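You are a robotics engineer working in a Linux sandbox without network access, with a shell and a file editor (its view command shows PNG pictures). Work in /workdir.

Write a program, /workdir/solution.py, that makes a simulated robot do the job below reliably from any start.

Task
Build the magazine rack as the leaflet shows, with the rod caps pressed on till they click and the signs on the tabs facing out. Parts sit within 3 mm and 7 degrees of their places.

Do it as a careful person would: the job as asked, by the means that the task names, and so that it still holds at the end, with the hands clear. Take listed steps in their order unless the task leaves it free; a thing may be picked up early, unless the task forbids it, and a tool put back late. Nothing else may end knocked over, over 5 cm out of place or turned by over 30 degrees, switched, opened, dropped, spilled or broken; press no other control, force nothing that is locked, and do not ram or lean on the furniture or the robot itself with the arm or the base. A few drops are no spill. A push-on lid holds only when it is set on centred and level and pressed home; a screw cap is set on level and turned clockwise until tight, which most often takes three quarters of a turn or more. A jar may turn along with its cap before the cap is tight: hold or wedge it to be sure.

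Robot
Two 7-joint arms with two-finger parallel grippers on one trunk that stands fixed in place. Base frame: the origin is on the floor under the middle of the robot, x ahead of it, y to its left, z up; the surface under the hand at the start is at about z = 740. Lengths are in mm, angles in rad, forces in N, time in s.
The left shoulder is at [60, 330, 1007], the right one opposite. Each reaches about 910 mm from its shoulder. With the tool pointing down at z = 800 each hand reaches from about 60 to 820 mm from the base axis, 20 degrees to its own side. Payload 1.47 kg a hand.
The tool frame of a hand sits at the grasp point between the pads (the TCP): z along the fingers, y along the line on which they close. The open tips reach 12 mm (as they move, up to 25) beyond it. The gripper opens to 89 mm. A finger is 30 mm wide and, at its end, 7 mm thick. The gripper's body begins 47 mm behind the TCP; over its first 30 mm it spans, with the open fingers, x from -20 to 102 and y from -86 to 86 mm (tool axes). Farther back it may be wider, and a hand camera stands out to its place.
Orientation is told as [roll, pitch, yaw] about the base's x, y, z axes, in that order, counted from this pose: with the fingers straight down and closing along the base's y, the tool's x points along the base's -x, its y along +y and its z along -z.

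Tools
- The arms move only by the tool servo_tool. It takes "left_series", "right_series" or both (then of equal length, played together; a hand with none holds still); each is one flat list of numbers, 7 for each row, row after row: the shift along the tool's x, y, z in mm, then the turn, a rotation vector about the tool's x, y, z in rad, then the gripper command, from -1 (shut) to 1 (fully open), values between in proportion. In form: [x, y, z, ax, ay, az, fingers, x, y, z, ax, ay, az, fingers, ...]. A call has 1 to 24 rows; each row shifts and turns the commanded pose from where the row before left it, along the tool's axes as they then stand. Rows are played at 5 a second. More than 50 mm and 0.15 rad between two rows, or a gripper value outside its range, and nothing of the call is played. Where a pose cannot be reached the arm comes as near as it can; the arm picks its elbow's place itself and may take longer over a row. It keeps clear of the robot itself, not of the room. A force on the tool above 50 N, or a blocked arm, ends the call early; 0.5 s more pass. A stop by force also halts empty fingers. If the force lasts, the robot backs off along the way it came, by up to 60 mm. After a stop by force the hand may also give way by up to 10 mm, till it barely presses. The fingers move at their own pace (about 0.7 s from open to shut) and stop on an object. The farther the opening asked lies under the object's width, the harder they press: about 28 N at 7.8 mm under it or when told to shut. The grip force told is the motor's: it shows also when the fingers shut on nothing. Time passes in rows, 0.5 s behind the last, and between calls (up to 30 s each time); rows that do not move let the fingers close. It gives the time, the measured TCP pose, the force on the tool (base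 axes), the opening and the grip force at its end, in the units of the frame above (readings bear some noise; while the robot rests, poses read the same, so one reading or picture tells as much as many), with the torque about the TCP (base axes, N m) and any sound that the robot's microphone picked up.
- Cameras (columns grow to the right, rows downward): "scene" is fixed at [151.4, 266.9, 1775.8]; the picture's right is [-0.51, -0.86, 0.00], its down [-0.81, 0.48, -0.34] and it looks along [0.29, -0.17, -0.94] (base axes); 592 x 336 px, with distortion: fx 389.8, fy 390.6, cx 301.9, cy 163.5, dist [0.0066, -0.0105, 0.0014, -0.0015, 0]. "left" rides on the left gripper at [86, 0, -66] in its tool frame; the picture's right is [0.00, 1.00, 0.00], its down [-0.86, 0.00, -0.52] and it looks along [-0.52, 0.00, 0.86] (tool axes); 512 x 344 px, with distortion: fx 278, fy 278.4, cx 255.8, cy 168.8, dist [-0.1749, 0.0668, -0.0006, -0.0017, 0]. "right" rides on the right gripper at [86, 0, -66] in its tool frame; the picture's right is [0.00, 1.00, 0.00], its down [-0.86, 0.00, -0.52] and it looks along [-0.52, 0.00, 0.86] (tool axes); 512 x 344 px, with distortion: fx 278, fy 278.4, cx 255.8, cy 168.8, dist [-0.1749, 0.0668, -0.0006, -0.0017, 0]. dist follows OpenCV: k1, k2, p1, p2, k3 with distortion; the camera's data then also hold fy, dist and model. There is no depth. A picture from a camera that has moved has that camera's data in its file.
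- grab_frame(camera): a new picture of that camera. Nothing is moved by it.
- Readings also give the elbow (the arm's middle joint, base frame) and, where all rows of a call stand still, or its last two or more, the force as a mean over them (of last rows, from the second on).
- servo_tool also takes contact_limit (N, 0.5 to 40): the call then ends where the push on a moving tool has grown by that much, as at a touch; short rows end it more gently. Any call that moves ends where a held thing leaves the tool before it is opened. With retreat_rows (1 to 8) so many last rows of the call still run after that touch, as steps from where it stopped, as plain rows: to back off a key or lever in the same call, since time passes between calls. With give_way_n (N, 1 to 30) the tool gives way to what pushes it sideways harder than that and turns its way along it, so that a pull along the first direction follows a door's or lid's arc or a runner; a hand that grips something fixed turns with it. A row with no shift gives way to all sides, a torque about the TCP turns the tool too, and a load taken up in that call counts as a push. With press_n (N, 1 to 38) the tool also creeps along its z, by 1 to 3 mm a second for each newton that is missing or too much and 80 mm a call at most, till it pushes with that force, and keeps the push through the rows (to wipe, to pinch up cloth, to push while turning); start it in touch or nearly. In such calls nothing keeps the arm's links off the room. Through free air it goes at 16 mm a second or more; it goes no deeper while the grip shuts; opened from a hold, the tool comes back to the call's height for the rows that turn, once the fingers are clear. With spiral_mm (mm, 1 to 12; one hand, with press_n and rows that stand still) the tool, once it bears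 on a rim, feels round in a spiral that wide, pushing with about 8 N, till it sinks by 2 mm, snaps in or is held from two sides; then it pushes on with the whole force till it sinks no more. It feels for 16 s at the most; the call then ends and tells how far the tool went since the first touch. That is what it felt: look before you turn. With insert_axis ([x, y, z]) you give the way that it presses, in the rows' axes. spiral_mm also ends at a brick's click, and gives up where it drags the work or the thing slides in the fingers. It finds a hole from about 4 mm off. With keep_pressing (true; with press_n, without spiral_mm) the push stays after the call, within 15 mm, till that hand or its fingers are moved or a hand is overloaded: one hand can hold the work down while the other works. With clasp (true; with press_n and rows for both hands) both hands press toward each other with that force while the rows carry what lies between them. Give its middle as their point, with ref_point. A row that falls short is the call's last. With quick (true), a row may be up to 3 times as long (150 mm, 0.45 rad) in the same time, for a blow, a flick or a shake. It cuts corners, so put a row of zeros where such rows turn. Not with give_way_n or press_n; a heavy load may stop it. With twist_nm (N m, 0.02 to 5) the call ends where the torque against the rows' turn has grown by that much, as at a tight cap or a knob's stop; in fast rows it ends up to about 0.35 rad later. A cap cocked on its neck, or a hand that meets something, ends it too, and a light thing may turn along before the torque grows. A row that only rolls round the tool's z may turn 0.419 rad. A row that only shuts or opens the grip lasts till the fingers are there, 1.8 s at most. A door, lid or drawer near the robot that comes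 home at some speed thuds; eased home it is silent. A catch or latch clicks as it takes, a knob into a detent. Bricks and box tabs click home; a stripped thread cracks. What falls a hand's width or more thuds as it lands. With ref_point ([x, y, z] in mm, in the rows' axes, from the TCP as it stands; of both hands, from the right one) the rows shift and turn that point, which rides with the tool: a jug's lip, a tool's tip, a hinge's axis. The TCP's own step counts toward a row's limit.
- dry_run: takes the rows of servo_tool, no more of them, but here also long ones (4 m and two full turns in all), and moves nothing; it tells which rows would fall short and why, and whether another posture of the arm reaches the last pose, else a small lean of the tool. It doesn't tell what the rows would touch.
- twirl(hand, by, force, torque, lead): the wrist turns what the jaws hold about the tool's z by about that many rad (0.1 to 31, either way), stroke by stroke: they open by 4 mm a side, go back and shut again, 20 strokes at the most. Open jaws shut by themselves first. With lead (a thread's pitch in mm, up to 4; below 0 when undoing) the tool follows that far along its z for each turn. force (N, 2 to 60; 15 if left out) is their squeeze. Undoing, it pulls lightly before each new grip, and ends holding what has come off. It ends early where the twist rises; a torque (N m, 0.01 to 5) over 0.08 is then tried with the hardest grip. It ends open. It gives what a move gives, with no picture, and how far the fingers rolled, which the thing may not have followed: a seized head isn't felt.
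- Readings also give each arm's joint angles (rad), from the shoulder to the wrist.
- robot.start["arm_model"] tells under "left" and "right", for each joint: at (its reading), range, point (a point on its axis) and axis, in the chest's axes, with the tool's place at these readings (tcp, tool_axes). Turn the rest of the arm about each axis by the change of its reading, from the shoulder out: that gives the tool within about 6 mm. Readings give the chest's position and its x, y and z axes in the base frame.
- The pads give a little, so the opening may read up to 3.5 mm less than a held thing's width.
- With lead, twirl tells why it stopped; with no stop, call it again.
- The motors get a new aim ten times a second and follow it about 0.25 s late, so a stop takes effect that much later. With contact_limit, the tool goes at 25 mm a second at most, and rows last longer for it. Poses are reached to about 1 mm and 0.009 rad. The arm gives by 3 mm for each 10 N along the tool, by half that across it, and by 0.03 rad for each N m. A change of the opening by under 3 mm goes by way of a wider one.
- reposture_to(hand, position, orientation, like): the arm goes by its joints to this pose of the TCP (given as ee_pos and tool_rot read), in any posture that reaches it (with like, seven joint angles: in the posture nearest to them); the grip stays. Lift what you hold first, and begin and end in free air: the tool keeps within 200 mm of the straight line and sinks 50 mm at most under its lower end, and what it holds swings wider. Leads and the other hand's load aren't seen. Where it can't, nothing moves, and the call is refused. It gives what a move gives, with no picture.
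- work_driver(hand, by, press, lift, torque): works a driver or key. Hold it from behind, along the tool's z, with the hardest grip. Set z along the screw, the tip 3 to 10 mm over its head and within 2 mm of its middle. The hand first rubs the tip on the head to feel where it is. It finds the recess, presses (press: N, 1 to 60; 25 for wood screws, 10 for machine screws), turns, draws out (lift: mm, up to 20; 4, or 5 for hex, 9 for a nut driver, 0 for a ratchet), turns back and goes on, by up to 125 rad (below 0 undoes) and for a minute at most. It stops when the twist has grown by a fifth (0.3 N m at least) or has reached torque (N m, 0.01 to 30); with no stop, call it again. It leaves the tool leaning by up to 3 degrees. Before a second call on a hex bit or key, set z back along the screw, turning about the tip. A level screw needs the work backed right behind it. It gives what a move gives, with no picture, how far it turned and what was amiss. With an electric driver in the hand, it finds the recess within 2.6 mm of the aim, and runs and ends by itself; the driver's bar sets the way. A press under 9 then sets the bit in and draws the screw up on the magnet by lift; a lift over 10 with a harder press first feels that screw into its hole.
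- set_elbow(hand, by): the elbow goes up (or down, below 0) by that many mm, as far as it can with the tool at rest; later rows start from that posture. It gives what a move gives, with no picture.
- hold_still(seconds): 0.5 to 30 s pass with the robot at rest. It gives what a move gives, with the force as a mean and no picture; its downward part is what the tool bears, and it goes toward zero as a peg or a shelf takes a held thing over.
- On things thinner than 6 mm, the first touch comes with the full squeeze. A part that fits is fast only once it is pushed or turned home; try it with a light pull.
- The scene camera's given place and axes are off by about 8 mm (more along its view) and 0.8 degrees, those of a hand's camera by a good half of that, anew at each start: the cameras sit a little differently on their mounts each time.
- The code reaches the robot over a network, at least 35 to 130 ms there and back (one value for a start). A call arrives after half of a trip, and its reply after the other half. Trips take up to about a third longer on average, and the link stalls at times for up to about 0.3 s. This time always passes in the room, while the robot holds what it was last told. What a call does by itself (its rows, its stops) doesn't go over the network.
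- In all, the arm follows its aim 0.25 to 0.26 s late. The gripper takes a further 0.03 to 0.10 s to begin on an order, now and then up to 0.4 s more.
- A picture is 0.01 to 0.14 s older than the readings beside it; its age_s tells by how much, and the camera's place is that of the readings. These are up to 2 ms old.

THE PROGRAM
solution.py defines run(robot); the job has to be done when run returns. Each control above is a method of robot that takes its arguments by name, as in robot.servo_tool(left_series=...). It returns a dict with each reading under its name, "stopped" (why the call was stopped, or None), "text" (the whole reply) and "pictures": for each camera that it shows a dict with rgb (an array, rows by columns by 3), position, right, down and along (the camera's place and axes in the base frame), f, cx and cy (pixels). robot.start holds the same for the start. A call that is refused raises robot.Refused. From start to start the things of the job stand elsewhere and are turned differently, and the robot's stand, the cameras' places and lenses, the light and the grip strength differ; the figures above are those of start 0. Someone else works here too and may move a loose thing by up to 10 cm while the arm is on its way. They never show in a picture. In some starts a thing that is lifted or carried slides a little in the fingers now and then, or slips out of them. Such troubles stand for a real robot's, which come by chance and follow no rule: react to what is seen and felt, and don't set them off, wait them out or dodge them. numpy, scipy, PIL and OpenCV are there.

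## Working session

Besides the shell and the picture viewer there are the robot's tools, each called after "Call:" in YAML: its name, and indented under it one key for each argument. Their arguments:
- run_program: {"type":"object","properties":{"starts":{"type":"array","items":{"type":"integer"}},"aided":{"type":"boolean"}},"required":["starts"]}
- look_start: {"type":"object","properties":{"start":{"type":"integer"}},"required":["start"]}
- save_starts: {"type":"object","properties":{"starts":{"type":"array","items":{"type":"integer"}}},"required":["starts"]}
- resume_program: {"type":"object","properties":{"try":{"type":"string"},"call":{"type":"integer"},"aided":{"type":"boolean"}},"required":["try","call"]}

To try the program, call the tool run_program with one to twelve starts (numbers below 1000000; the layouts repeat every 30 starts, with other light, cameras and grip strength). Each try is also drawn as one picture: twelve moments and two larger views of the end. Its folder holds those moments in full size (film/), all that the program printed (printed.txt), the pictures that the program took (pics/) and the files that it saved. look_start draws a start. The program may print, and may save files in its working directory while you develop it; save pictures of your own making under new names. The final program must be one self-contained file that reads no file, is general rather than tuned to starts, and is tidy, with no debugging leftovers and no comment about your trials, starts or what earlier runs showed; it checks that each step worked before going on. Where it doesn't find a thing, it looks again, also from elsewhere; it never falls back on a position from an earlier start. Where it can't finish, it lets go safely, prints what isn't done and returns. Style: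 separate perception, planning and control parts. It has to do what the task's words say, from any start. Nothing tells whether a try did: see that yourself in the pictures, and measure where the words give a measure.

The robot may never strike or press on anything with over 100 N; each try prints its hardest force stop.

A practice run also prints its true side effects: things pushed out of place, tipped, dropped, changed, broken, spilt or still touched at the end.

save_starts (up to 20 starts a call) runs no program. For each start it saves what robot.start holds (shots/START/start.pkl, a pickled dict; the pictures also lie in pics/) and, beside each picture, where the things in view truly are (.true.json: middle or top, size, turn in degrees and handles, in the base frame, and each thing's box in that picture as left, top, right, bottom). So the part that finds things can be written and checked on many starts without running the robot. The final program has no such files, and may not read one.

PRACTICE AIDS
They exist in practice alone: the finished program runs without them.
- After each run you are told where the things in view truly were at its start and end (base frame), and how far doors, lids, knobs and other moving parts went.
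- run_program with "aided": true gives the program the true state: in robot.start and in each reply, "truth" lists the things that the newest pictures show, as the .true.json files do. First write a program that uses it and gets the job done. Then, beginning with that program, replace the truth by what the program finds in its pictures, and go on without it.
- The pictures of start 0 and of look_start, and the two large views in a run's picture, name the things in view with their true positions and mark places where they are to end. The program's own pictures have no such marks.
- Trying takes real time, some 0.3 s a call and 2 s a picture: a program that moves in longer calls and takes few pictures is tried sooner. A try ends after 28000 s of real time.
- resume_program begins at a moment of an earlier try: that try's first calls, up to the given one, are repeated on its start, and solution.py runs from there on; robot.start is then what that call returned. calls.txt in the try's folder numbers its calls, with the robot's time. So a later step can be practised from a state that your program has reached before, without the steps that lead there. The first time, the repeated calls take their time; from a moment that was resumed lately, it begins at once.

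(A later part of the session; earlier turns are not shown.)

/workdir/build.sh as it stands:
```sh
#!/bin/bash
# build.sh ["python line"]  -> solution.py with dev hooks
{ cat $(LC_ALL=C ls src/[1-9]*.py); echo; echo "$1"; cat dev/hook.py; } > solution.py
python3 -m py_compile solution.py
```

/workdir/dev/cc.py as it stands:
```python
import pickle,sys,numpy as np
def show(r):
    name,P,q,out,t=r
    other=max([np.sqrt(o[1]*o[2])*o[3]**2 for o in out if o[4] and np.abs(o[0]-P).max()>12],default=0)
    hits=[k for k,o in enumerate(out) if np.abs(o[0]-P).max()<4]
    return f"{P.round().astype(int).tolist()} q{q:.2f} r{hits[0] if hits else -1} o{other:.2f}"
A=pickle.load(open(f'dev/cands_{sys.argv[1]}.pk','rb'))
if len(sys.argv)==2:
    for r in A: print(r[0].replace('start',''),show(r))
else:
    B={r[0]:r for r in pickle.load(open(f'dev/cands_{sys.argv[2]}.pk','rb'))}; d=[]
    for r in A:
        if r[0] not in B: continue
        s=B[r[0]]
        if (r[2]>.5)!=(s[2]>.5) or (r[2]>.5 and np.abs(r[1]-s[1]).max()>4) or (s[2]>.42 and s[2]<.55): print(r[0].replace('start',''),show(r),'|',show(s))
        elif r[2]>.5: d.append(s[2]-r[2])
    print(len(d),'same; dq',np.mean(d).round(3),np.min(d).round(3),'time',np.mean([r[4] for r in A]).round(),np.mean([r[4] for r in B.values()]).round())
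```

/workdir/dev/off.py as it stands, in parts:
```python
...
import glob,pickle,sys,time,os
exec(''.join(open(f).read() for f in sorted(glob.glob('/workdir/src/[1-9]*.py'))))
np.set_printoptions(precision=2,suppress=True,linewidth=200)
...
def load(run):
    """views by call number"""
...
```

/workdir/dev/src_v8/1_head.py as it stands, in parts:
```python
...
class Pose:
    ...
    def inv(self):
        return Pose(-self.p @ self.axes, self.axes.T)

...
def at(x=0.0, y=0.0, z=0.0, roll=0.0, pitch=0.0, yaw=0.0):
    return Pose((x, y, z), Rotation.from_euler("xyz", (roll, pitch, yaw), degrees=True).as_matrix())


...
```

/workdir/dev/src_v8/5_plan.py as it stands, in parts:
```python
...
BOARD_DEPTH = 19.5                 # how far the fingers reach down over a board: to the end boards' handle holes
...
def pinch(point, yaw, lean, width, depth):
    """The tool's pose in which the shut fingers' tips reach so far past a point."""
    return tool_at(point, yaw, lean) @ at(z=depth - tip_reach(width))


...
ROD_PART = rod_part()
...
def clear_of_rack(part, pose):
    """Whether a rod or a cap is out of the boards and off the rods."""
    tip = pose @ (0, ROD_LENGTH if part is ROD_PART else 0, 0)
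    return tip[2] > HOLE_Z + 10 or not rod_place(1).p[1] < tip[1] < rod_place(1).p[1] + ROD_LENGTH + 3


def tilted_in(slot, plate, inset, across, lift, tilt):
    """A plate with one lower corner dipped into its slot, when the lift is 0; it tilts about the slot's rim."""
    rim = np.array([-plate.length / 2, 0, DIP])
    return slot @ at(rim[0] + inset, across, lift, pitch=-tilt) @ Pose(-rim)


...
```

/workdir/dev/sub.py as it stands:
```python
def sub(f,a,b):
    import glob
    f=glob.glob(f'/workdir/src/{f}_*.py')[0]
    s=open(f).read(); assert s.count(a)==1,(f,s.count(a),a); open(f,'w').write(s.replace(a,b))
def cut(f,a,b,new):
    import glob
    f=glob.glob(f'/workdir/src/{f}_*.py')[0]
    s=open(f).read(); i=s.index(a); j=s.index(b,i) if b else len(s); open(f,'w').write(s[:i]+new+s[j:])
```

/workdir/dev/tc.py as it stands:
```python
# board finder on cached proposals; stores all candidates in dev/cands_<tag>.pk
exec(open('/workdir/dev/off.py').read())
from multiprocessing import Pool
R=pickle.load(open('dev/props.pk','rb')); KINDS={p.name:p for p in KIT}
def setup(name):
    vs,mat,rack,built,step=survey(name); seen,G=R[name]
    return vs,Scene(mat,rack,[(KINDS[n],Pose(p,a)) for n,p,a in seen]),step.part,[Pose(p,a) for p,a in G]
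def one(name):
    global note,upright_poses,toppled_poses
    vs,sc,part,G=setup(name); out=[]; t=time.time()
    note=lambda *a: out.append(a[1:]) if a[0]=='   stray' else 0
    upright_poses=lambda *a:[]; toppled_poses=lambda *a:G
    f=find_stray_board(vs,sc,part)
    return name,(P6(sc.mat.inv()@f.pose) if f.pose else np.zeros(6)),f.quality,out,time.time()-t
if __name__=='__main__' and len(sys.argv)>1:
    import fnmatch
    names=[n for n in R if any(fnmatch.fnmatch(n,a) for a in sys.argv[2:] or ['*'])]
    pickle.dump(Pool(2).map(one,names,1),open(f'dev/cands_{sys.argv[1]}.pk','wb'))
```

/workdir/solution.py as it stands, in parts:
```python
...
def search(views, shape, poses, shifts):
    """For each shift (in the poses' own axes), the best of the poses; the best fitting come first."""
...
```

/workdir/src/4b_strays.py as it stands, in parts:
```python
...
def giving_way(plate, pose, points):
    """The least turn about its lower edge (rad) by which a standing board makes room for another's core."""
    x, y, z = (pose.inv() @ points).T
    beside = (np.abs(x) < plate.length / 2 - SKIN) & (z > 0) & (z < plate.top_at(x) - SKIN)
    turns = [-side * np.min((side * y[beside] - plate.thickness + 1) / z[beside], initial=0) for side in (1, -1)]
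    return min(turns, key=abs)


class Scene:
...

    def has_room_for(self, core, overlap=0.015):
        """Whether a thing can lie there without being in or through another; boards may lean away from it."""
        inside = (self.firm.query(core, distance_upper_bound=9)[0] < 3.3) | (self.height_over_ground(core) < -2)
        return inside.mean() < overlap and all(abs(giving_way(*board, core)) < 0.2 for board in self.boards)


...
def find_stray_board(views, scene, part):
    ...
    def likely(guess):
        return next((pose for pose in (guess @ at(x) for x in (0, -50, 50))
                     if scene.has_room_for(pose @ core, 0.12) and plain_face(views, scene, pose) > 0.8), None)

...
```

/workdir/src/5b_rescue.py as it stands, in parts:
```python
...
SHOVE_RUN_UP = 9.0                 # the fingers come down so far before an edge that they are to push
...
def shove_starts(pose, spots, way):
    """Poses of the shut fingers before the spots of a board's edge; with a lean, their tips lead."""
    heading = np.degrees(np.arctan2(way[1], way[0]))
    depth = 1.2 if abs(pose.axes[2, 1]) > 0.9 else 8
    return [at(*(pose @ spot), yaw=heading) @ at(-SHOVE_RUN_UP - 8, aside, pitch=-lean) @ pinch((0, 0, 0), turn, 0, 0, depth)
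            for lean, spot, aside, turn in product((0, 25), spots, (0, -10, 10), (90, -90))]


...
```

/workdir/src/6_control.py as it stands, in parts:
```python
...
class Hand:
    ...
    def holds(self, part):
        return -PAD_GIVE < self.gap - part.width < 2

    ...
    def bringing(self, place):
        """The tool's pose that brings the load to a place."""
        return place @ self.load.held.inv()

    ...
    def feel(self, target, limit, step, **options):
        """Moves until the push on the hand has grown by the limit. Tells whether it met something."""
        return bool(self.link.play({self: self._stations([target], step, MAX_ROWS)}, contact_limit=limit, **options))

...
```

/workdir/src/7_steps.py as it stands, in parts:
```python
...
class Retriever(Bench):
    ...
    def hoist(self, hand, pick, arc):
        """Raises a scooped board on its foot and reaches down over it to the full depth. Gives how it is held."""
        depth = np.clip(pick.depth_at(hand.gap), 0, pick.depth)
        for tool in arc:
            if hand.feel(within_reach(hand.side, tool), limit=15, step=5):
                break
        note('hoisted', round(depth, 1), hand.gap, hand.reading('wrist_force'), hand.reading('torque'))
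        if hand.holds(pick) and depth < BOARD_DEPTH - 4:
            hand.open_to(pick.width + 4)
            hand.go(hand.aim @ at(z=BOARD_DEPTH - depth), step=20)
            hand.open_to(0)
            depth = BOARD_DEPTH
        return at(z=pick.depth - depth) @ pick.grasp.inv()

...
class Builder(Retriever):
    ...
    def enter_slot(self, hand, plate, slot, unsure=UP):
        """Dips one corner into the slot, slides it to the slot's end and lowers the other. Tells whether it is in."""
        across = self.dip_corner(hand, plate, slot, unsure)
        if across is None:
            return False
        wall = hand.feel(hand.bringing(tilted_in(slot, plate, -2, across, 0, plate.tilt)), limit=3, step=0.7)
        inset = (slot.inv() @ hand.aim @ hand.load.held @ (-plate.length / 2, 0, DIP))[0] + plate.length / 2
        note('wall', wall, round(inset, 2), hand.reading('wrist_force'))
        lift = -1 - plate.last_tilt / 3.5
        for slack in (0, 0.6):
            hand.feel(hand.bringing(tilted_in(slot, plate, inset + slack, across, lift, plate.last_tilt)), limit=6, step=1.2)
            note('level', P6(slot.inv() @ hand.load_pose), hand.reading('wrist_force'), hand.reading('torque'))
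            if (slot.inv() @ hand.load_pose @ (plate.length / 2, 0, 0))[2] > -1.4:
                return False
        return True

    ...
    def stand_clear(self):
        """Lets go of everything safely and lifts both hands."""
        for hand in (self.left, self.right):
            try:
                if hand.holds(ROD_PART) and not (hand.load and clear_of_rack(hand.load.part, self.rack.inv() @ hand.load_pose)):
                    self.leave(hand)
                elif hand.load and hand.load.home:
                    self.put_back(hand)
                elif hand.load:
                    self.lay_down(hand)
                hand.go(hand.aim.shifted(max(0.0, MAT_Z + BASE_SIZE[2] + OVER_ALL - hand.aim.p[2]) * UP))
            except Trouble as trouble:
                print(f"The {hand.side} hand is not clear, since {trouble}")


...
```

```bash
cd /workdir && cat > /tmp/ed.py <<'E'
exec(open('dev/sub.py').read())
sub('4b','def has_room_for(self, core, overlap=0.015):','def has_room_for(self, core, overlap=0.015, lean=0.2):')
sub('4b','abs(giving_way(*board, core)) < 0.2 for board','abs(giving_way(*board, core)) < lean for board')
sub('4b','pose @ core, 0.12)','pose @ core, 0.2, 0.4)')
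sub('7','if hand.holds(pick) and depth < BOARD_DEPTH - 4:','if hand.holds(pick) and depth < 9:')
E
python3 /tmp/ed.py; grep -n "^BOARD_DEPTH\|^DEPTH_SLACK\|^PAD_GIVE" src/*.py; (python3 -W ignore dev/tc.py new > /tmp/tc.txt 2>&1 &) ; ./build.sh "import warnings; warnings.filterwarnings('ignore','Gimbal'); ONLY=('base','divider','end board'); FROM=('047_start20',379,'end board 1',1)"; cat dev/hook.py; sed -n 376,382p runs/047_start20/trace.txt | cut -c1-150
```

```text
src/1_head.py:115:PAD_GIVE = 3.5                     # the gap may read so much less than a held thing's width
src/5_plan.py:8:BOARD_DEPTH = 19.5                 # how far the fingers reach down over a board: to the end boards' handle holes
src/5_plan.py:9:DEPTH_SLACK = 3.5                  # off that by more, a board is gripped afresh


# ===== development hooks =====
import pickle as _pk, sys as _sys
np.set_printoptions(precision=2, suppress=True, linewidth=200)
def P6(p): return np.r_[p.p, Rotation.from_matrix(p.axes).as_euler('xyz', degrees=True)].round(2)
_LOG = []
class _Spy:
    def __init__(s, r):
        s.old = []; s._r = r; s.start = r.start; s.Refused = r.Refused; s.f = open('trace.txt', 'w')
        if 'FROM' in globals():
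            _LOG.extend(_pk.load(open(f'/workdir/runs/{FROM[0]}/log.pk', 'rb'))[:FROM[1] + 1]); s.start = {}
            for o in _LOG:
                if not isinstance(o[2], str): s.start.update(o[2])
        else: _LOG.append(('start', {}, s.start))
    def __getattr__(s, n):
        def call(**k):
            if len(_LOG) < len(s.old):
                o = s.old[len(_LOG)]; assert o[0] == n, ('replay differs', len(_LOG), o[0], n)
                _LOG.append(o)
                if isinstance(o[2], str): raise s.Refused(o[2])
                return o[2]
            try: rep = getattr(s._r, n)(**k)
            except s.Refused as e:
                _LOG.append((n, k, str(e))); print(len(_LOG) - 1, n, 'REFUSED', e, file=s.f, flush=True); raise
            _LOG.append((n, k, rep))
            hs = [h for h in ('left', 'right') if h + '_series' in k or k.get('hand') == h]
            o = {a: b for a, b in k.items() if 'series' not in a and a not in ('position', 'orientation', 'like', 'hand')}
            line = f"{len(_LOG)-1} {n[:5]} {o or ''}"
            for h in hs:
                if h + '_ee_pos' in rep:
                    line += f" t{rep['time_s']} {h[0]} n{len(k.get(h+'_series',[]))//7} {rep[h+'_ee_pos']} {np.degrees(rep[h+'_tool_rot']).round(1)} F{rep[h+'_wrist_force']} T{rep[h+'_torque']} g{rep[h+'_finger_gap']} e{rep[h+'_elbow'][2]:.0f}"
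            ex = [l for l in rep.get('text', '').split('\n') if not l.startswith(('left_', 'right_', 'chest', 'time_s', 'taken', 'left joints', 'right joints'))]
            print(line, *ex, file=s.f, flush=True)
            return rep
        return call
def note(*a):
    print(f'[{len(_LOG)-1}]', *a, file=_NOTES, flush=True)
_NOTES = open('notes.txt', 'w') if 'OFFLINE' not in globals() else _sys.stdout
_run = run
def run(robot):
    try: _run(_Spy(robot))
    finally: _pk.dump(_LOG, open('log.pk', 'wb'))
def dev_steps(b):
    steps = b.steps()
    if 'ONLY' in globals(): steps = [s for s in steps if any(k in s[0] for k in ONLY)]
    if 'FROM' not in globals(): return steps
    rd = {}; V = []
    for n, k, r in _LOG:
        if isinstance(r, str): continue
        rd.update(r)
        if n == 'grab_frame' and len(V) < 10:
            h = k['camera']; V.append(View(r['pictures'][h], getattr(b, h).camera, at(*rd[h+'_ee_pos'], *np.degrees(rd[h+'_tool_rot'])) @ FINGERS_DOWN, rd[h+'_finger_gap']))
    b.rack = calibrate(V, find_base(V[0]).pose).pose
    b.mat = b.rack @ at(z=-20)
    for h in (b.left, b.right): h.camera.grey = grey_of_mat([v for v in V if v.camera is h.camera], b.mat)
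    k = [s.name for s in steps].index(FROM[2])
    b.built = [(s.part, s.place) for s in steps[:k] if s.part]
    if any(p.plate is TAB for p, _ in b.built) or (len(FROM) > 3 and 'tab' in FROM[2]): b.tab_hand = b.left if b.rack.p[1] < 135 else b.right
    for h in (b.left, b.right): h.opening = 0 if h.reading('finger_force') > 10 else h.gap
    if 'EXTRA' in globals(): return [Step('extra', lambda: EXTRA(b))]
    if len(FROM) > 3:
        first = steps[k]; once = []
        def act():
            if not once: once.append(1); raise Lost('resumed')
            first.action()
        steps[k] = first._replace(action=act)
    return steps[k:]
if 'DROP' in globals():
    import random as _random
    _play = Link.play; _D = {}
    def _dplay(self, moves, **o):
        if not _D: _D.update(r=_random.Random(str(self.robot.start['pictures']['left']['position']) + str(DROP.get('seed', 0))), loads={})
        for hand, stations in moves.items():
            if hand.load and hand.load.home and not hand.opening and any(k in hand.load.part.name for k in DROP['parts']):
                if hand.load not in _D['loads']:
                    _D['loads'][hand.load] = _D['r'].randint(*DROP['rows']) if _D['r'].random() < DROP['p'] else -1
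                k = _D['loads'][hand.load]
                if k >= 0:
                    _D['loads'][hand.load] -= len(stations)
                    if k < len(stations):
                        _play(self, {hand: stations[:k + 1]}, **o)
                        note('DROP', hand.load.part.name, P6(hand.load_pose))
                        g = 2 * (hand.load.part.width + 6) / FULL_GAP - 1
                        self.call('servo_tool', **{hand.side + '_series': [0, 0, 0, 0, 0, 0, g] * 3})
                        hand.check_load(f'({hand.side} hand): the held thing left')
        return _play(self, moves, **o)
    Link.play = _dplay
376 grab_ {'camera': 'right'}
377 dry_r  every row is in reach
378 servo  t604.3 r n6 [584.3, -183.8, 1044.0] [   0.2   11.1 -179.6] F[0.0, 0.5, -0.1] T[-0.01, 0.01, 0.02] g88.9 e1273
379 grab_ {'camera': 'right'}
380 servo  t632.3 r n16 [449.2, -599.0, 1081.2] [-0.1 -0.1 89.9] F[0.4, 0.0, 0.3] T[-0.04, -0.02, 0.03] g88.9 e1275
381 dry_r  every row is in reach
382 servo  t648.5 r n24 [376.0, 291.0, 978.9] [ 39.3  -3.4 -89.1] F[0.2, 0.3, 0.1] T[0.0, 0.0, -0.02] g42.4 e1194
```

Call:
resume_program:
  try: "047_start20"
  call: 379

```text
start 20: the program ran to its end; ended at 1056 s after 238 calls; force stops 0; side effects: none; picture: runs/048_start20/film.png
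truly, at the start (base frame, mm): end board middle [515.0, 467.0, 829.0], turned -90.0 degrees; divider middle [515.0, 515.0, 811.0], turned -90.0 degrees; divider middle [515.0, 419.0, 811.0], turned -90.0 degrees; divider middle [515.0, 323.0, 811.0], turned -90.0 degrees; end board middle [515.0, 371.0, 829.0], turned -90.0 degrees; tie rod middle [566.0, -105.0, 767.0], turned 0.0 degrees; tie rod middle [636.0, -105.0, 767.0], turned 0.0 degrees; season tab middle [405.0, -131.0, 769.0], turned -90.0 degrees; season tab middle [405.0, -5.0, 769.0], turned -90.0 degrees; season tab middle [405.0, -194.0, 769.0], turned -90.0 degrees; season tab middle [405.0, -68.0, 769.0], turned -90.0 degrees; rod cap middle [490.0, -59.0, 760.0], turned -90.0 degrees; rod cap middle [490.0, -139.0, 760.0], turned -90.0 degrees; rack base middle [515.0, 160.0, 759.0], turned -90.0 degrees; rack project board middle [515.0, 160.0, 754.0], turned -90.0 degrees
truly, at the end (base frame, mm): end board middle [527.0, 76.0, 839.0], turned -90.0 degrees; divider middle [527.0, 160.0, 821.0], turned -90.0 degrees; divider middle [527.0, 202.0, 821.0], turned -90.0 degrees; divider middle [527.0, 119.0, 821.0], turned -90.0 degrees; end board middle [526.0, 244.0, 839.0], turned -90.0 degrees; tie rod middle [565.0, -105.0, 767.0], turned 0.0 degrees; tie rod middle [635.0, -105.0, 767.0], turned 0.0 degrees; season tab middle [405.0, -131.0, 769.0], turned -90.0 degrees; season tab middle [407.0, -15.0, 769.0], turned -90.0 degrees; season tab middle [405.0, -194.0, 769.0], turned -90.0 degrees; season tab middle [405.0, -68.0, 769.0], turned -90.0 degrees; rod cap middle [490.0, -59.0, 760.0], turned -90.0 degrees; rod cap middle [490.0, -139.0, 760.0], turned -90.0 degrees; rack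 base middle [515.0, 160.0, 759.0], turned -90.0 degrees; rack project board middle [515.0, 160.0, 754.0], turned -90.0 degrees; rack leaflet middle [870.0, 263.0, 873.0], turned -78.0 degrees
Looking again, since resumed.
Looking again, since the end board has left the fingers.
The rack is built.
```

```bash
cd /workdir && grep -v "stray \[\|fork\|option\|peck\|wall\|level\|base \[" runs/048_start20/notes.txt | cut -c1-200 | head -50
```

```text
[379] ===== end board 1
[379] Looking again, since resumed
[419] cand [ 636.02 -189.2   766.46    0.18   -0.      0.11] 0.83
[419] cand [ 566.02 -189.34  766.51    0.18   -0.      0.14] 0.83
[419] cand [ 349.57 -161.23  764.39   -3.59    0.02    0.91] 0.27
[419] cand [490.32 -70.29 761.77   0.79  -0.01   0.53] 0.93
[419] cand [ 490.31 -150.87  761.15    0.32   -0.      0.28] 0.82
[419] cand [397.   -31.04 761.19   0.49   0.01  -2.76] 0.33
[419] cand [ 404.55 -130.85  748.77   -0.5    -0.01   89.2 ] 0.88
[419] cand [ 494.46 -132.87  749.27    0.05   -0.01   84.45] 0.22
[419] cand [494.96 -52.07 750.13  -0.93   0.02  92.74] 0.37
[419] cand [407.68 -15.45 748.97   0.92   0.    89.64] 0.87
[419] cand [ 404.52 -194.35  748.77   -0.28   -0.01   89.44] 0.92
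[419] cand [635.96 -17.93 748.73  -0.7    0.01  92.12] 0.52
[419] cand [404.47 -67.61 749.35  -0.4   -0.    90.26] 0.88
[419] strays [('end board', [13.81, 46.33, 26.52, -93.36, 0.11, 0.59])]
[421] pick right grasp [-136.    0.   85. -180.   90.    0.] open 43 scoop 50 axis [ 0.64 -0.04 -0.77] at [-110.  131.   37.]
[429] pick in False [ 0.65 -0.32 -0.45  0.3  -0.04  0.01] [0.0, 0.6, -0.2]
[432] pick shut 20.1 [-1.7, -0.1, 1.2]
[437] hoisted 12.0 6.0 [-0.6, 0.4, 0.6] [-0.01, -0.14, -0.04]
[438] pick lifted 30 False 6.0 [-0.6, -0.7, -1.2] [0.03, 0.11, 0.02]
[442] handover right -25 [  0.    0.  167.5   0.    0.  180. ] [ 367.05 -110.25 1173.23   -0.     45.   -115.  ] [ 432.95   31.07 1133.97   -0.    -45.   -115.  ]
[448]    carried [ 0.72  1.25 -2.33  0.08  0.85  0.38] 0.89 [ 0.74  0.77 -2.93  0.02  0.91  0.36] 0.9
[448] held [ 0.72  1.25 -2.33  0.08  0.85  0.38] 0.89
[454] taken False [ 0.11  0.72  0.39 -0.09 -0.13  0.16] 6.0 [-1.0, 0.3, -0.5] [0.0, 0.01, -0.03]
[462]    carried [ 0.27 -0.22 -1.82  0.32 -0.31  0.  ] 0.67 [ 0.27 -0.2  -1.85  0.3  -0.3   0.  ] 0.67
[462] held [ 0.27 -0.22 -1.82  0.32 -0.31  0.  ] 0.67
[465] Looking again, since the end board has left the fingers
[504] cand [ 635.91 -189.62  766.7     0.18   -0.      0.08] 0.83
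[504] cand [ 565.9  -189.66  766.77    0.13   -0.      0.07] 0.81
[504] cand [ 349.65 -169.58  764.28   -3.49    0.02    0.98] 0.25
[504] cand [490.16 -70.51 761.8    0.8   -0.    -0.48] 0.91
[504] cand [ 490.27 -151.4   761.11    0.21   -0.      0.21] 0.85
[504] cand [ 404.   -131.62  748.79   -0.18   -0.     90.6 ] 0.92
[504] cand [494.47 -67.04 750.14  -0.45  -0.02  86.47] 0.28
[504] cand [ 495.83 -144.22  749.21   -0.79   -0.02   88.28] 0.31
[504] cand [407.66 -15.39 748.76   1.02   0.    89.53] 0.84
[504] cand [ 404.39 -194.74  748.77   -0.16   -0.     89.78] 0.88
[504] cand [404.54 -67.81 749.51  -0.53  -0.    90.24] 0.95
[504] strays [('end board', [8.72, 47.78, 26.66, -93.58, 0.1, -0.91])]
[506] pick right grasp [-136.    0.   85. -180.   90.    0.] open 43 scoop 50 axis [ 0.64 -0.06 -0.77] at [-113.  136.   37.]
[514] pick in False [ 0.37  0.26  0.17 -0.31 -0.04 -0.01] [-0.5, -0.4, 2.1]
[517] pick shut 21.0 [-2.7, 0.0, 2.7]
[522] hoisted 12.7 6.0 [-0.9, 0.3, 0.4] [0.04, -0.1, 0.06]
[523] pick lifted 30 False 6.0 [0.6, 0.2, -1.3] [0.05, 0.16, 0.0]
[527] handover right -25 [  0.    0.  167.5   0.    0.  180. ] [ 367.16 -110.19 1172.7    -0.     45.   -115.  ] [ 432.84   30.65 1133.97   -0.    -45.   -115.  ]
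[533]    carried [ 9.76 -2.11 10.69 -4.89 -7.69  0.38] 0.59 [10.8   1.01 16.45  0.29 -7.97  0.51] 0.87
[533] held [10.8   1.01 16.45  0.29 -7.97  0.51] 0.87
[539] taken False [ 0.6   0.37  0.39 -0.04  0.15  0.22] 6.1 [-2.3, 0.8, -0.7] [-0.07, -0.12, -0.17]
[547]    carried [-0.65 -0.13  0.19  0.22 -0.03 -0.01] 0.59 [-0.66 -0.13  0.2   0.22 -0.02 -0.01] 0.6
```

```bash
cd /workdir && while pgrep -f dev/tc.py >/dev/null; do sleep 5; done; cat /tmp/tc.txt; python3 dev/cc.py old new; ./build.sh "import warnings; warnings.filterwarnings('ignore','Gimbal'); ONLY=('base','divider','end board'); FROM=('047_start4',257,'divider 2',1)"
```

```text
031_6_74 [6, 247, 10, -7, 0, 0] q0.44 r24 o0.38 | [4, 215, 23, -23, 1, 0] q0.42 r10 o0.40
035_4_229 [1, 190, 1, 9, 0, 0] q0.57 r10 o0.53 | [5, 228, 2, -40, 0, 0] q0.84 r3 o0.42
047_20_342 [12, 206, 15, 85, 0, 1] q0.41 r0 o0.23 | [14, 46, 28, -94, 0, 1] q0.80 r4 o0.40
047_20_379 [12, 205, 16, 85, 1, 1] q0.44 r0 o0.36 | [14, 46, 27, -93, 0, 1] q0.79 r4 o0.44
047_20_440 [25, -28, 24, 3, -1, 0] q0.33 r11 o0.31 | [71, 46, 25, -92, 0, 0] q0.85 r7 o0.43
047_20_477 [1, 215, 23, 6, -1, 0] q0.32 r14 o0.33 | [71, 46, 25, -92, 0, 0] q0.90 r2 o0.46
047_4_257 [12, -2, 18, -20, -1, 0] q0.26 r1 o0.22 | [-39, 223, 2, -42, 0, 0] q0.77 r2 o0.30
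047_4_294 [12, -1, 17, -20, 0, 0] q0.31 r1 o0.26 | [-39, 224, 2, -42, 0, 0] q0.77 r6 o0.41
047_4_331 [12, -2, 17, -20, 0, 0] q0.32 r6 o0.25 | [-39, 223, 3, -43, 0, 0] q0.75 r2 o0.37
72 same; dq 0.008 -0.087 time 11.0 18.0
```

Call:
resume_program:
  try: "047_start4"
  call: 257

```text
start 4: the program ran to its end; ended at 784 s after 237 calls; force stops 0; side effects: none; picture: runs/049_start4/film.png
truly, at the start (base frame, mm): end board middle [465.0, 317.0, 829.0], turned -90.0 degrees; divider middle [465.0, 365.0, 811.0], turned -90.0 degrees; divider middle [465.0, 269.0, 811.0], turned -90.0 degrees; divider middle [465.0, 173.0, 811.0], turned -90.0 degrees; end board middle [465.0, 221.0, 829.0], turned -90.0 degrees; tie rod middle [516.0, -255.0, 767.0], turned 0.0 degrees; tie rod middle [586.0, -255.0, 767.0], turned 0.0 degrees; season tab middle [355.0, -281.0, 769.0], turned -90.0 degrees; season tab middle [355.0, -155.0, 769.0], turned -90.0 degrees; season tab middle [355.0, -344.0, 769.0], turned -90.0 degrees; season tab middle [355.0, -218.0, 769.0], turned -90.0 degrees; rod cap middle [440.0, -209.0, 760.0], turned -90.0 degrees; rod cap middle [440.0, -289.0, 760.0], turned -90.0 degrees; rack base middle [465.0, 10.0, 759.0], turned -90.0 degrees; rack project board middle [465.0, 10.0, 754.0], turned -90.0 degrees
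truly, at the end (base frame, mm): end board middle [477.0, 93.0, 839.0], turned -90.0 degrees; divider middle [476.0, 10.0, 821.0], turned -90.0 degrees; divider middle [476.0, 51.0, 821.0], turned -90.0 degrees; divider middle [476.0, -32.0, 821.0], turned -90.0 degrees; end board middle [476.0, -74.0, 839.0], turned -90.0 degrees; tie rod middle [515.0, -255.0, 767.0], turned 0.0 degrees; tie rod middle [585.0, -255.0, 767.0], turned 0.0 degrees; season tab middle [355.0, -281.0, 769.0], turned -90.0 degrees; season tab middle [355.0, -155.0, 769.0], turned -90.0 degrees; season tab middle [355.0, -344.0, 769.0], turned -90.0 degrees; season tab middle [355.0, -218.0, 769.0], turned -90.0 degrees; rod cap middle [440.0, -289.0, 760.0], turned -90.0 degrees; rack base middle [465.0, 10.0, 759.0], turned -90.0 degrees; rack project board middle [465.0, 10.0, 754.0], turned -90.0 degrees; rack leaflet middle [780.0, 69.0, 873.0], turned -91.0 degrees
Looking again, since resumed.
The rack is built.
```

```bash
cd /workdir && cp -r src dev/src_v9 && grep -n "note(" src/*.py | grep -v "^src/[0-9a-z_]*.py:[0-9]*: *note(" | cut -c1-160; echo; grep -n "wall = \|met = \|stopped = " src/7_steps.py; sed -n 1,40p src/1_head.py; python3 -m pyflakes --version; python3 -m pycodestyle --version
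```

```text
src/4_things.py:238:    for f in fits: note('cand', P6(f.pose), round(f.quality, 2))

286:                met = hand.feel(end, limit=9, step=2.5)
303:                    stopped = hand.feel(within_reach(hand.side, hand.aim.shifted(lift * UP)), limit=15, step=5)
316:        met = hand.feel(tool @ at(z=5 * pick.grounded), limit=4, step=2)
398:        met = taker.feel(tool, limit=4, step=3)
470:        wall = hand.feel(hand.bringing(tilted_in(slot, plate, -2, across, 0, plate.tilt)), limit=3, step=0.7)
566:            met = hand.feel(on_top.shifted(-7 * UP), limit=limit, step=1.2)
663:        met = hand.feel(hand.bringing(place @ at(y=2)), limit=8, step=1.5)
"""Builds the magazine rack of the leaflet: dividers, end boards, tie rods, rod caps and season tabs.

Lengths are in mm and forces in N; angles are in degrees unless they are rotation vectors.
The rack's frame lies in the middle of the base's top face: x along the slots, away from the tabs,
y to the left, z up.
"""
from functools import cache, cached_property, partial
from heapq import heappop, heappush
from itertools import chain, islice, product
from typing import Callable, NamedTuple

import cv2
import numpy as np
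from scipy import ndimage
from scipy.spatial import ConvexHull, KDTree, distance_matrix
from scipy.spatial.transform import Rotation


class Trouble(Exception):
    """A step could not be done."""


class Lost(Trouble):
    """A part has left the fingers."""


class Missing(Lost):
    """A part is not to be had from its holder."""


# ---------------------------------------------------------------------------------------------
# Geometry
# ---------------------------------------------------------------------------------------------

def rotation(rotvec):
    return cv2.Rodrigues(np.asarray(rotvec, float))[0]


def rotvec_of(matrix):
    return Rotation.from_matrix(matrix).as_rotvec()
python3.13: No module named pyflakes
python3.13: No module named pycodestyle
```

```bash
cd /workdir && cat > dev/final.py <<'E'
# writes the clean solution.py and lints it
import glob,re,ast,sys,collections
text=''.join(open(f).read() for f in sorted(glob.glob('/workdir/src/[1-9]*.py')))
lines=[l for l in text.split('\n') if not re.match(r'\s*(note\(|for f in fits: note\(|steps = dev_steps)',l)]
text='\n'.join(lines)
# results that only the notes used
tree=ast.parse(text); drop=[]
for fn in ast.walk(tree):
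    if isinstance(fn,ast.FunctionDef):
        used={n.id for n in ast.walk(fn) if isinstance(n,ast.Name) and isinstance(n.ctx,ast.Load)}
        for n in ast.walk(fn):
            if isinstance(n,ast.Assign) and isinstance(n.targets[0],ast.Name) and n.targets[0].id not in used:
                if n.targets[0].id in('met','wall','stopped'): drop.append((n.lineno-1,n.targets[0].id))
                else: print('unused local',fn.name,n.targets[0].id)
for k,name in set(drop): lines[k]=lines[k].replace(name+' = ','',1)
text='\n'.join(lines).rstrip()+'\n'
text=re.sub(r'\n{4,}','\n\n\n',text)
out=sys.argv[1] if len(sys.argv)>1 else '/workdir/solution.py'
open(out,'w').write(text); tree=ast.parse(text)
for k,l in enumerate(text.split('\n')):
    if len(l)>120: print('long',k+1,len(l),l.strip()[:70])
count=collections.Counter(re.findall(r'[A-Za-z_]\w*',text))
names=set()
for n in ast.walk(tree):
    if isinstance(n,(ast.FunctionDef,ast.ClassDef)): names.add(n.name)
    elif isinstance(n,ast.alias): names.add(n.asname or n.name)
    elif isinstance(n,ast.Name) and isinstance(n.ctx,ast.Store): names.add(n.id)
    elif isinstance(n,ast.Attribute) and isinstance(n.ctx,ast.Store): names.add(n.attr)
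    elif isinstance(n,ast.arg): names.add(n.arg)
print('used once:',[n for n in names if count[n]<2 and not n.startswith('__')],'| leftovers:',[w for w in('note','P6','dev_steps','open(') if re.search(r'\b'+re.escape(w)+(r'\b' if w[-1]!='(' else ''),text)],len(text.split('\n')),'lines')
exec(compile(text,out,'exec'),{})
E
python3 dev/final.py /tmp/final.py
```

```text
long 1559 125 return [at(*(pose @ spot), yaw=heading) @ at(-SHOVE_RUN_UP - 8, aside,
long 2202 125 hand.feel(hand.bringing(tilted_in(slot, plate, inset + slack, across, 
long 2513 128 if hand.holds(ROD_PART) and not (hand.load and clear_of_rack(hand.load
used once: [] | leftovers: [] 2537 lines
```

```bash
cd /workdir && cat > /tmp/ed.py <<'E'
exec(open('dev/sub.py').read())
sub('5b','''    return [at(*(pose @ spot), yaw=heading) @ at(-SHOVE_RUN_UP - 8, aside, pitch=-lean) @ pinch((0, 0, 0), turn, 0, 0, depth)
''','''    return [at(*(pose @ spot), yaw=heading) @ at(-SHOVE_RUN_UP - 8, aside, pitch=-lean)
            @ pinch((0, 0, 0), turn, 0, 0, depth)
''')
sub('7','''            hand.feel(hand.bringing(tilted_in(slot, plate, inset + slack, across, lift, plate.last_tilt)), limit=6, step=1.2)
''','''            lowered = tilted_in(slot, plate, inset + slack, across, lift, plate.last_tilt)
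            hand.feel(hand.bringing(lowered), limit=6, step=1.2)
''')
sub('7','''                if hand.holds(ROD_PART) and not (hand.load and clear_of_rack(hand.load.part, self.rack.inv() @ hand.load_pose)):
''','''                carrying = hand.load and clear_of_rack(hand.load.part, self.rack.inv() @ hand.load_pose)
                if hand.holds(ROD_PART) and not carrying:
''')
E
python3 /tmp/ed.py; python3 dev/final.py /tmp/final.py
for d in runs/*/; do [ -f $d/notes.txt ] || continue; if ! grep -q DROP $d/notes.txt; then grep -h "has left the fingers" $d/notes.txt | head -3 | sed -E 's/.*the ([a-z ]+) has left.*/\1/' | tr '\n' ',' | sed "s|^|$(basename $d) |; s/$/\n/"; fi; done | tr '\n' ' '; echo; grep -l "rod has left\|cap has left" runs/*/notes.txt runs/*/printed.txt 2>/dev/null
```

```text
used once: [] | leftovers: [] 2540 lines
019_start4 divider, 020_start10 end board, 020_start20 divider, 021_start10 pink tab, 021_start20 divider, 022_start7 blue tab, 024_start17 blue tab, 024_start21 end board, 024_start24 divider,end board, 024_start29 divider, 027_start29 divider, 033_start4 divider, 036_start35 end board, 036_start41 end board,end board, 036_start43 divider,divider,divider, 043_start43 divider, 048_start20 end board, 
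```

```bash
cd /workdir && cat src/5_plan.py | sed -n 1,230p
```

```text
# ---------------------------------------------------------------------------------------------
# Planning: poses of the tool, grasps and places
# ---------------------------------------------------------------------------------------------

SHOULDERS = {"left": np.array([60.0, 330.0, 1007.0]), "right": np.array([60.0, -330.0, 1007.0])}
CAMERA_DIP = 58.8                  # how far the camera looks below the level when the fingers point down
DIP = 4.5                          # how deep a tilted plate's corner goes into its slot at first
BOARD_DEPTH = 19.5                 # how far the fingers reach down over a board: to the end boards' handle holes
DEPTH_SLACK = 3.5                  # off that by more, a board is gripped afresh
PRESSED_IN = 0.6                   # how much lower a corner reads than the face on which it has stopped


def tool_at(place, yaw, lean=0.0):
    """Fingers down, with the camera looking toward the yaw; a lean swings both that way."""
    return at(*place, pitch=-lean, yaw=yaw) @ FINGERS_DOWN


def viewpoint(target, apart, yaw, dip):
    """The tool's pose from which its camera looks at a point."""
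    axes = (tool_at((0, 0, 0), yaw, CAMERA_DIP - dip) @ CAMERA_MOUNT).axes
    return Pose(np.array(target) - apart * axes[:, 2], axes) @ CAMERA_MOUNT.inv()


def upright_posture(side, tool):
    """Rough joint angles for a pose, with the elbow over the line from the shoulder to the hand."""
    dx, dy, _ = tool.p - SHOULDERS[side]
    sense = 1 if side == "right" else -1
    azimuth = np.arctan2(dy, dx)
    wrist = (sense * (azimuth - np.radians(tool.yaw))) % (2 * np.pi) - np.pi
    return [float(sense * azimuth), 0.0, 0.0, 2.0, 0.0, 1.1, float(wrist)]


def pinch(point, yaw, lean, width, depth):
    """The tool's pose in which the shut fingers' tips reach so far past a point."""
    return tool_at(point, yaw, lean) @ at(z=depth - tip_reach(width))


class Part(NamedTuple):
    """How a kind of part is found and taken."""
    name: str
    count: int
    core: np.ndarray
    finder: Callable
    lookouts: list                 # sets of viewpoints in the rack's frame, to be tried in turn
    at_rest: Shape
    carried: Shape
    whole: Shape
    grasp: Pose                    # the tool in the part's frame
    width: float                   # between the fingers
    opening: float
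    middle: np.ndarray             # of its coloured patch, in its frame
    attitudes: Callable = None     # the ways in which it may come to lie,
    reversal: Pose = None          # a half turn that hardly changes its outline,
    symmetries: tuple = (Pose(),)  # and the turns that change nothing
    slides: np.ndarray = None      # the shifts that it may make between the pads,
    turns: tuple = (0,)            # its turns there,
    play: tuple = None             # and the slack for fitting it there
    plate: Plate = None
    colour: Colour = None
    height: float = 0.0            # of its middle over the project board, when it is in its holder
    yaw: float = 0.0

    @property
    def is_board(self):
        return self.plate in (DIVIDER, END_BOARD)


DOWNWARD = grid(zs=np.arange(-14, 3.1, 0.5))
ROLLED = tuple(at(pitch=turn) for turn in range(0, 360, 15))


def plate_attitudes():
    leans = [Pose(), *(at(roll=lean, yaw=yaw) for lean in (22, 45, 68, 90) for yaw in range(0, 360, 30))]
    return [lean @ at(roll=90) @ at(pitch=turn) for lean in leans for turn in range(0, 180, 15)]


def board_part(plate, count, tint):
    lookouts = [[viewpoint((x, y, 110), apart, 180, 80) for y in ys]
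                for x, apart, ys in ((0, 270, (170, 260, 350)), (30, 300, (400, 300, 200)))]
    return Part(plate.name, count, plate_core(plate), find_boards, lookouts,
                at_rest=top_edge_shape(plate, tint), carried=face_shape(plate, 6), whole=face_shape(plate, 8, True),
                grasp=pinch((0, 0, plate.height), 180, 0, plate.thickness, BOARD_DEPTH),
                width=plate.thickness, opening=22, middle=plate.height / 2 * UP, symmetries=(Pose(), at(yaw=180)),
                slides=grid(span(15, 1.5), [0], span(21, 1.5)), turns=span(12, 0.75), play=(2, 0.3, 2, 0.2, 1, 0.1),
                plate=plate)


def rod_part():
    bodies = [round_vertices(ROD_SHAFT), round_vertices(ROD_HEAD)]
    lookouts = [[viewpoint((70, -275, 0), 250, 90, 75)],
                [viewpoint((0, -300, 0), 330, 90, 80), viewpoint((60, -300, 0), 330, 130, 70)]]
    return Part("rod", 2, np.r_[round_core(ROD_SHAFT), round_core(ROD_HEAD)], find_rods, lookouts,
                at_rest=body_shape(bodies, 4, WOOD), whole=body_shape(bodies, 3),
                carried=body_shape(bodies, 3, None, lambda x, y, z: (y > 80) | (np.hypot(x, z) > 5)),
                grasp=pinch((0, -18.5, 0), 90, 25, 22, 9), width=22, opening=40,
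                middle=np.array([0, -10.0, 0]), symmetries=ROLLED,
                attitudes=lambda: [at(roll=rise, yaw=yaw) for rise in (-2.5, 2, 7) for yaw in range(0, 360, 2)],
                slides=DOWNWARD, turns=span(12, 0.75), play=(0.1, 0.1, 1.5, 2, 0, 1), colour=COLOURS["brown"])


def cap_part():
    red = COLOURS["red"]
    body = [round_vertices(CAP_BODY)]
    lookouts = [[viewpoint((-20, -260, 0), 240, 270, 55)], [viewpoint((20, -250, 0), 320, 250, 60)]]
    return Part("rod cap", 2, round_core(CAP_BODY), find_coloured, lookouts,
                at_rest=body_shape(body, 2, red.tint), carried=body_shape(body, 2), whole=body_shape(body, 2, red.tint),
                grasp=pinch((0, 16.5, 0), 270, 8, 22, 3.8), width=22, opening=40,
                middle=np.array([0, 11.0, 0]), symmetries=ROLLED, reversal=at(y=22, yaw=180),
                attitudes=lambda: [at(roll=90), *(at(yaw=yaw) for yaw in range(0, 180, 10))],
                slides=DOWNWARD, play=(0.5, 1.5, 1.5, 0.5, 0, 1), colour=red, height=11)


def tab_part(name):
    colour = COLOURS[name]
    body = [plate_vertices(TAB)]
    lookouts = [[viewpoint((-105, -250, 0), 270, 0, 66)], [viewpoint((-90, -240, 0), 340, -25, 68)]]
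    return Part(f"{name} tab", 1, plate_core(TAB), find_coloured, lookouts,
                at_rest=body_shape(body, 2, colour.tint, lambda x, y, z: z > 12), carried=None,
                whole=body_shape(body, 2, colour.tint),
                grasp=pinch((0, 6, TAB.height), -90, 13, TAB.length, 22), width=TAB.length, opening=48,
                middle=24 * UP, attitudes=plate_attitudes, reversal=at(z=TAB.height, pitch=180),
                plate=TAB, colour=colour, height=24, yaw=90)


def squared_by_pads(part, held):
    """The pads centre a part and set it square; it keeps only its shift and its turn in their plane."""
    return Pose().nudged(Pose().step_to(held @ part.grasp) * (1, 0, 1, 0, 1, 0)) @ part.grasp.inv()


DIVIDER_PART = board_part(DIVIDER, len(DIVIDER_SLOTS), BRIGHT)
END_BOARD_PART = board_part(END_BOARD, len(END_BOARD_SLOTS), None)
ROD_PART = rod_part()
CAP_PART = cap_part()
TAB_PARTS = [tab_part(colour) for colour in TABS_FROM_LEFT]
KIT = [DIVIDER_PART, END_BOARD_PART, ROD_PART, CAP_PART, *TAB_PARTS]
HEAD_END = body_shape([round_vertices(ROD_HEAD)], 2, None, lambda x, y, z: y < -5)
CAP_END = body_shape([round_vertices(CAP_BODY)], 2, CAP_PART.colour.tint, lambda x, y, z: y > 8)

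# (target on the rack, distance, yaw, dip)
CALIBRATION_SIGHTS = {
    "left": (((30, -50, 0), 300, 180, 58), ((-50, 50, 0), 270, 180, 85), ((0, 0, 0), 330, 270, 85),
             ((0, 30, 0), 330, 235, 55), ((0, -30, 0), 330, 115, 70)),
    "right": (((0, 0, 0), 330, 170, 85), ((50, -50, 0), 300, 130, 60), ((-50, -50, 0), 290, 90, 74),
              ((0, 0, 0), 330, 90, 45)),
}
OVER_ALL = END_BOARD.height + 45   # with the TCP so high over the base, a hand and a small part clear every board
CLEAR_OF_RACK = -210.0             # and right of this y they pass beside it
INSPECTION = at(SLOT_X, 2 * SLOT_PITCH, END_BOARD.height - 5)
INSPECTOR = viewpoint((SLOT_X, 30, 120), 420, 90, 40)
WATCH_POST = viewpoint((SLOT_X, -100, 40), 320, 90, 75)
TOP_VIEW, LEFT_VIEW, RIGHT_VIEW = (viewpoint((SLOT_X, y, 100), 300, 180, 85) for y in (40, 115, -115))
PARKING = {"left": tool_at((0, 230, 290), 180), "right": tool_at((0, -400, 290), 90)}
# The boards hide most of the base from above; these places show its rim.
BASE_FROM_RIGHT = [INSPECTOR, viewpoint((-30, -100, 0), 420, 90, 62)]
BASE_FROM_FRONT = [viewpoint((-130, -40, 0), 330, 0, 66), viewpoint((-130, 30, 0), 380, 0, 72)]
LANE_X, LANE_Z = -144.0, 80.0      # the TCP carries tabs along here, low in front of the boards
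# From here the hands can go on with a part that they have got back.
RESUMING = {**PARKING, "tabs": tool_at((-140, -200, 300), 0)}


def board_slot(index):
    return at(SLOT_X, index * SLOT_PITCH)


def tab_slot(index):
    """Counted from the left; a tab's y axis points out of its sign."""
    return at(TAB_SLOT_X, (1.5 - index) * SLOT_PITCH, yaw=90)


def seated(slot):
    return slot @ at(z=-SLOT_DEPTH)


def rod_place(end):
    """At the near (-1) or far (1) end of the boards."""
    return at(SLOT_X + end * HOLE_X, min(END_BOARD_SLOTS) * SLOT_PITCH - END_BOARD.thickness / 2, HOLE_Z - SLOT_DEPTH)


def cap_place(rod):
    return rod @ at(y=ROD_LENGTH - CAP_BORE_DEPTH)


def clear_of_rack(part, pose):
    """Whether a rod or a cap is out of the boards and off the rods."""
    tip = pose @ (0, ROD_LENGTH if part is ROD_PART else 0, 0)
    return tip[2] > HOLE_Z + 10 or not rod_place(1).p[1] < tip[1] < rod_place(1).p[1] + ROD_LENGTH + 3


def tilted_in(slot, plate, inset, across, lift, tilt):
    """A plate with one lower corner dipped into its slot, when the lift is 0; it tilts about the slot's rim."""
    rim = np.array([-plate.length / 2, 0, DIP])
    return slot @ at(rim[0] + inset, across, lift, pitch=-tilt) @ Pose(-rim)


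def next_try(misses):
    """Where across a slot to try, given the places at which the plate stood on the rim."""
    spots = span(5, 0.1)
    belief = (1 + (spots / 0.8) ** 2) ** -1.5
    for miss in misses:
        belief *= 1 - 0.8 * np.exp(-0.5 * ((spots - miss) / 0.55) ** 2)
    return spots[ndimage.gaussian_filter1d(belief, 6).argmax()]


def route(start, end):
    """The corners of a way in the rack's frame: up, across and down. Right of the rack it may stay lower."""
    def raised(pose, height=None):
        return pose.shifted(UP * max(0.0, (height or (OVER_ALL if pose.p[1] > CLEAR_OF_RACK else 110)) - pose.p[2]))

    up, down = raised(start), raised(end)
    if (up.p[1] > CLEAR_OF_RACK) == (down.p[1] > CLEAR_OF_RACK):
        return [up, down, end]
    border = up.nudged(up.step_to(down) * (CLEAR_OF_RACK - up.p[1]) / (down.p[1] - up.p[1]))
    return [up, raised(border, OVER_ALL), down, end]


def lane(start, end):
    """The corners of a tab's way in the rack's frame: up, out to the front, along the rack and down."""
    return [Pose((*start.p[:2], max(start.p[2], LANE_Z)), start.axes),
            Pose((LANE_X, start.p[1], max(start.p[2], LANE_Z)), end.axes),
            *(Pose((LANE_X, pose.p[1], LANE_Z), end.axes) for pose in (start, end)), end]


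def stands_in_slot(tab, place):
    """Whether a tab has slid into its own slot; it may still need to be pressed home."""
    return (np.abs(place.step_to(tab)) < (3, 3, 8, 0.16, 0.12, 0.15)).all()
```

```bash
cd /workdir && grep "=====" runs/036_start32/notes.txt | tr '\n' ' '; echo; grep "=====" runs/036_start34/notes.txt | tr '\n' ' '; cat dev/k.sh; ./build.sh "import warnings; warnings.filterwarnings('ignore','Gimbal'); ONLY=('base','divider','end board','rod','cap'); DROP=dict(parts=('rod',),p=0.5,rows=(3,22),seed=1)"; sed -n 1,70p src/2_kit.py
```

```text
[0] ===== finding the base [25] ===== divider 1 [54] ===== divider 2 [77] ===== divider 3 [100] ===== end board 1 [134] ===== end board 2 [157] ===== near rod [181] ===== far rod [240] ===== near cap [274] ===== far cap [309] ===== setting the boards straight [318] ===== green tab [346] ===== pink tab [374] ===== yellow tab [402] ===== blue tab 
[0] ===== finding the base [25] ===== divider 1 [58] ===== divider 2 [81] ===== divider 3 [110] ===== end board 1 [140] ===== end board 2 [167] ===== near rod [200] ===== far rod [241] ===== near cap [288] ===== far cap [320] ===== setting the boards straight [329] ===== green tab [363] ===== pink tab [391] ===== yellow tab [421] ===== blue tab for r in "$@"; do echo "## $r"; grep -v -e fork -e cand -e 'stray ' -e option -e carried -e '\] base' -e peck -e '\] wall' -e '\] level' -e 'survey base' -e '\] close' -e '\] grip' -e 'cal ' -e reversal runs/$r/notes.txt | cut -c1-${W:-180}; done
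# ---------------------------------------------------------------------------------------------
# The kit and its leaflet
# ---------------------------------------------------------------------------------------------

MAT_Z = TABLE_Z + 9                # top of the project board
MAT_SIZE = (330.0, 774.0)
FORKS = range(163, 356, 48)        # the y of the forks in which the kit holds its boards
# The holders on it as (x, y, length, width, height): tab rail, board forks, cap chocks and rod rests.
TAB_RAIL = (-110, -260, 14, 232, 10)
HOLDERS = ([(x, y, 30, 19, 16) for x in (-80, 80) for y in FORKS]
           + [TAB_RAIL]
           + [(x, y, 6, 26, 6) for x in (-38, -12) for y in (-219, -299)]
           + [(x, y, 22, 10, 22) for x in (50, 120) for y in (-200, -331)])
BASE_SIZE = (300.0, 210.0, 20.0)
SLOT_PITCH = 42.0
SLOT_X, SLOT_SIZE = 12.0, (251.2, 7.2)
TAB_SLOT_X, TAB_SLOT_SIZE = -134.1, (5.0, 33.2)
SLOT_DEPTH = 10.0


class Plate(NamedTuple):
    """A flat part. Its frame lies in the middle of its lower edge: x along it, y across, z up."""
    name: str
    thickness: float
    half_outline: tuple            # (x, z) from the lower corner round to the middle of the top
    tilt: float = 2.5              # with which it is dipped into its slot, one corner first,
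    inset: float = 4.0             # how far from the slot's end,
    last_tilt: float = 0.0         # and the tilt that it keeps until it is let go

    @property
    def length(self):
        return 2 * self.half_outline[0][0]

    @property
    def height(self):
        return self.half_outline[-1][1]

    @property
    def outline(self):
        return [*self.half_outline, *((-x, z) for x, z in self.half_outline[-2::-1])]

    def top_at(self, x):
        return np.interp(np.abs(x), *np.transpose(self.half_outline[:0:-1]))


DIVIDER = Plate("divider", 6.0, ((125, 0), (125, 111), (121, 121), (111, 125), (0, 125)))
END_BOARD = Plate("end board", 6.0, ((125, 0), (125, 118), (120, 127), (97, 141), (50, 156), (0, 160)))
# A tab stays tilted away from its left neighbour, which leaves room for the finger between them.
TAB = Plate("tab", 4.0, ((16, 0), (16, 36), (12, 40), (0, 40)), tilt=13, inset=2, last_tilt=7)
SIGN_Z = 22.0                      # the middle of a tab's sign
HOLE_X, HOLE_Z = 112.0, 85.0       # the rod holes in a board's frame
HOLE_RADIUS = 4.5

# Round parts as (y, radius) along their axis. A rod's frame lies under its head, y toward its tip;
# a cap's lies in its mouth, y toward its closed end.
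ROD_LENGTH = 190.0
ROD_SHAFT = ((0, 4), (ROD_LENGTH - 4, 4), (ROD_LENGTH, 1.6))
ROD_HEAD = ((-20, 8), (-19, 10), (-17, 11), (-3, 11), (-1, 10), (0, 8))
CAP_BODY = ((0, 10), (1, 11), (18, 11), (21, 10), (22, 8))
CAP_BORE_DEPTH = 13.0
ROD_REST = 18.0                    # how high the kit holds a rod's axis over the project board

# The leaflet's steps; slots count from the middle one to the left.
DIVIDER_SLOTS = (1, 0, -1)
END_BOARD_SLOTS = (-2, 2)
TABS_FROM_LEFT = ("green", "pink", "yellow", "blue")
```

```bash
cd /workdir && ls shots | tr '\n' ' '; ls shots/0 shots/0/pics; python3 - <<'E'
import json,glob
f=sorted(glob.glob('/workdir/shots/0/pics/*scene*.true.json'))[0]
d=json.load(open(f)); 
for t in (d if isinstance(d,list) else d.get('things',d)):
    s=json.dumps(t)
    if 'leaflet' in s or 'tab' in s: print(s[:330])
E
```

```text
0 1 10 11 12 13 14 15 16 17 18 19 2 20 21 22 23 24 25 26 27 28 29 3 4 5 6 7 8 9 shots/0:
pics
start.pkl

shots/0/pics:
000_left.json
000_left.png
000_left.true.json
000_right.json
000_right.png
000_right.true.json
000_scene.json
000_scene.png
000_scene.true.json
{"name": "season tab", "centre": [355.0, -131.0, 769.0], "size": [32.0, 4.0, 40.0], "yaw": -90.0, "tilt": 0, "foot_top_z": [749.0, 789.0], "box": [385, 154, 397, 164]}
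{"name": "season tab", "centre": [355.0, -5.0, 769.0], "size": [32.0, 4.0, 40.0], "yaw": -90.0, "tilt": 0, "foot_top_z": [749.0, 789.0], "box": [346, 176, 358, 186]}
{"name": "season tab", "centre": [355.0, -194.0, 769.0], "size": [32.0, 4.0, 40.0], "yaw": -90.0, "tilt": 0, "foot_top_z": [749.0, 789.0], "box": [403, 143, 416, 153]}
{"name": "season tab", "centre": [355.0, -68.0, 769.0], "size": [32.0, 4.0, 40.0], "yaw": -90.0, "tilt": 0, "foot_top_z": [749.0, 789.0], "box": [366, 164, 378, 175]}
{"name": "rack leaflet", "centre": [815.0, 245.0, 873.0], "size": [420.0, 193.0, 265.0], "yaw": -100.0, "tilt": 0, "foot_top_z": [740.0, 1005.0], "box": [73, -3, 274, 146]}
```

```bash
cd /workdir && ls -S runs/00[1-3]*/ | head -30; ls runs | head -8; ls *.png 2>/dev/null | head
```

```text
pics
002_start1
004_start25
005_start2
005_start3
006_start3
007_start3
008_start3
009_start3
```

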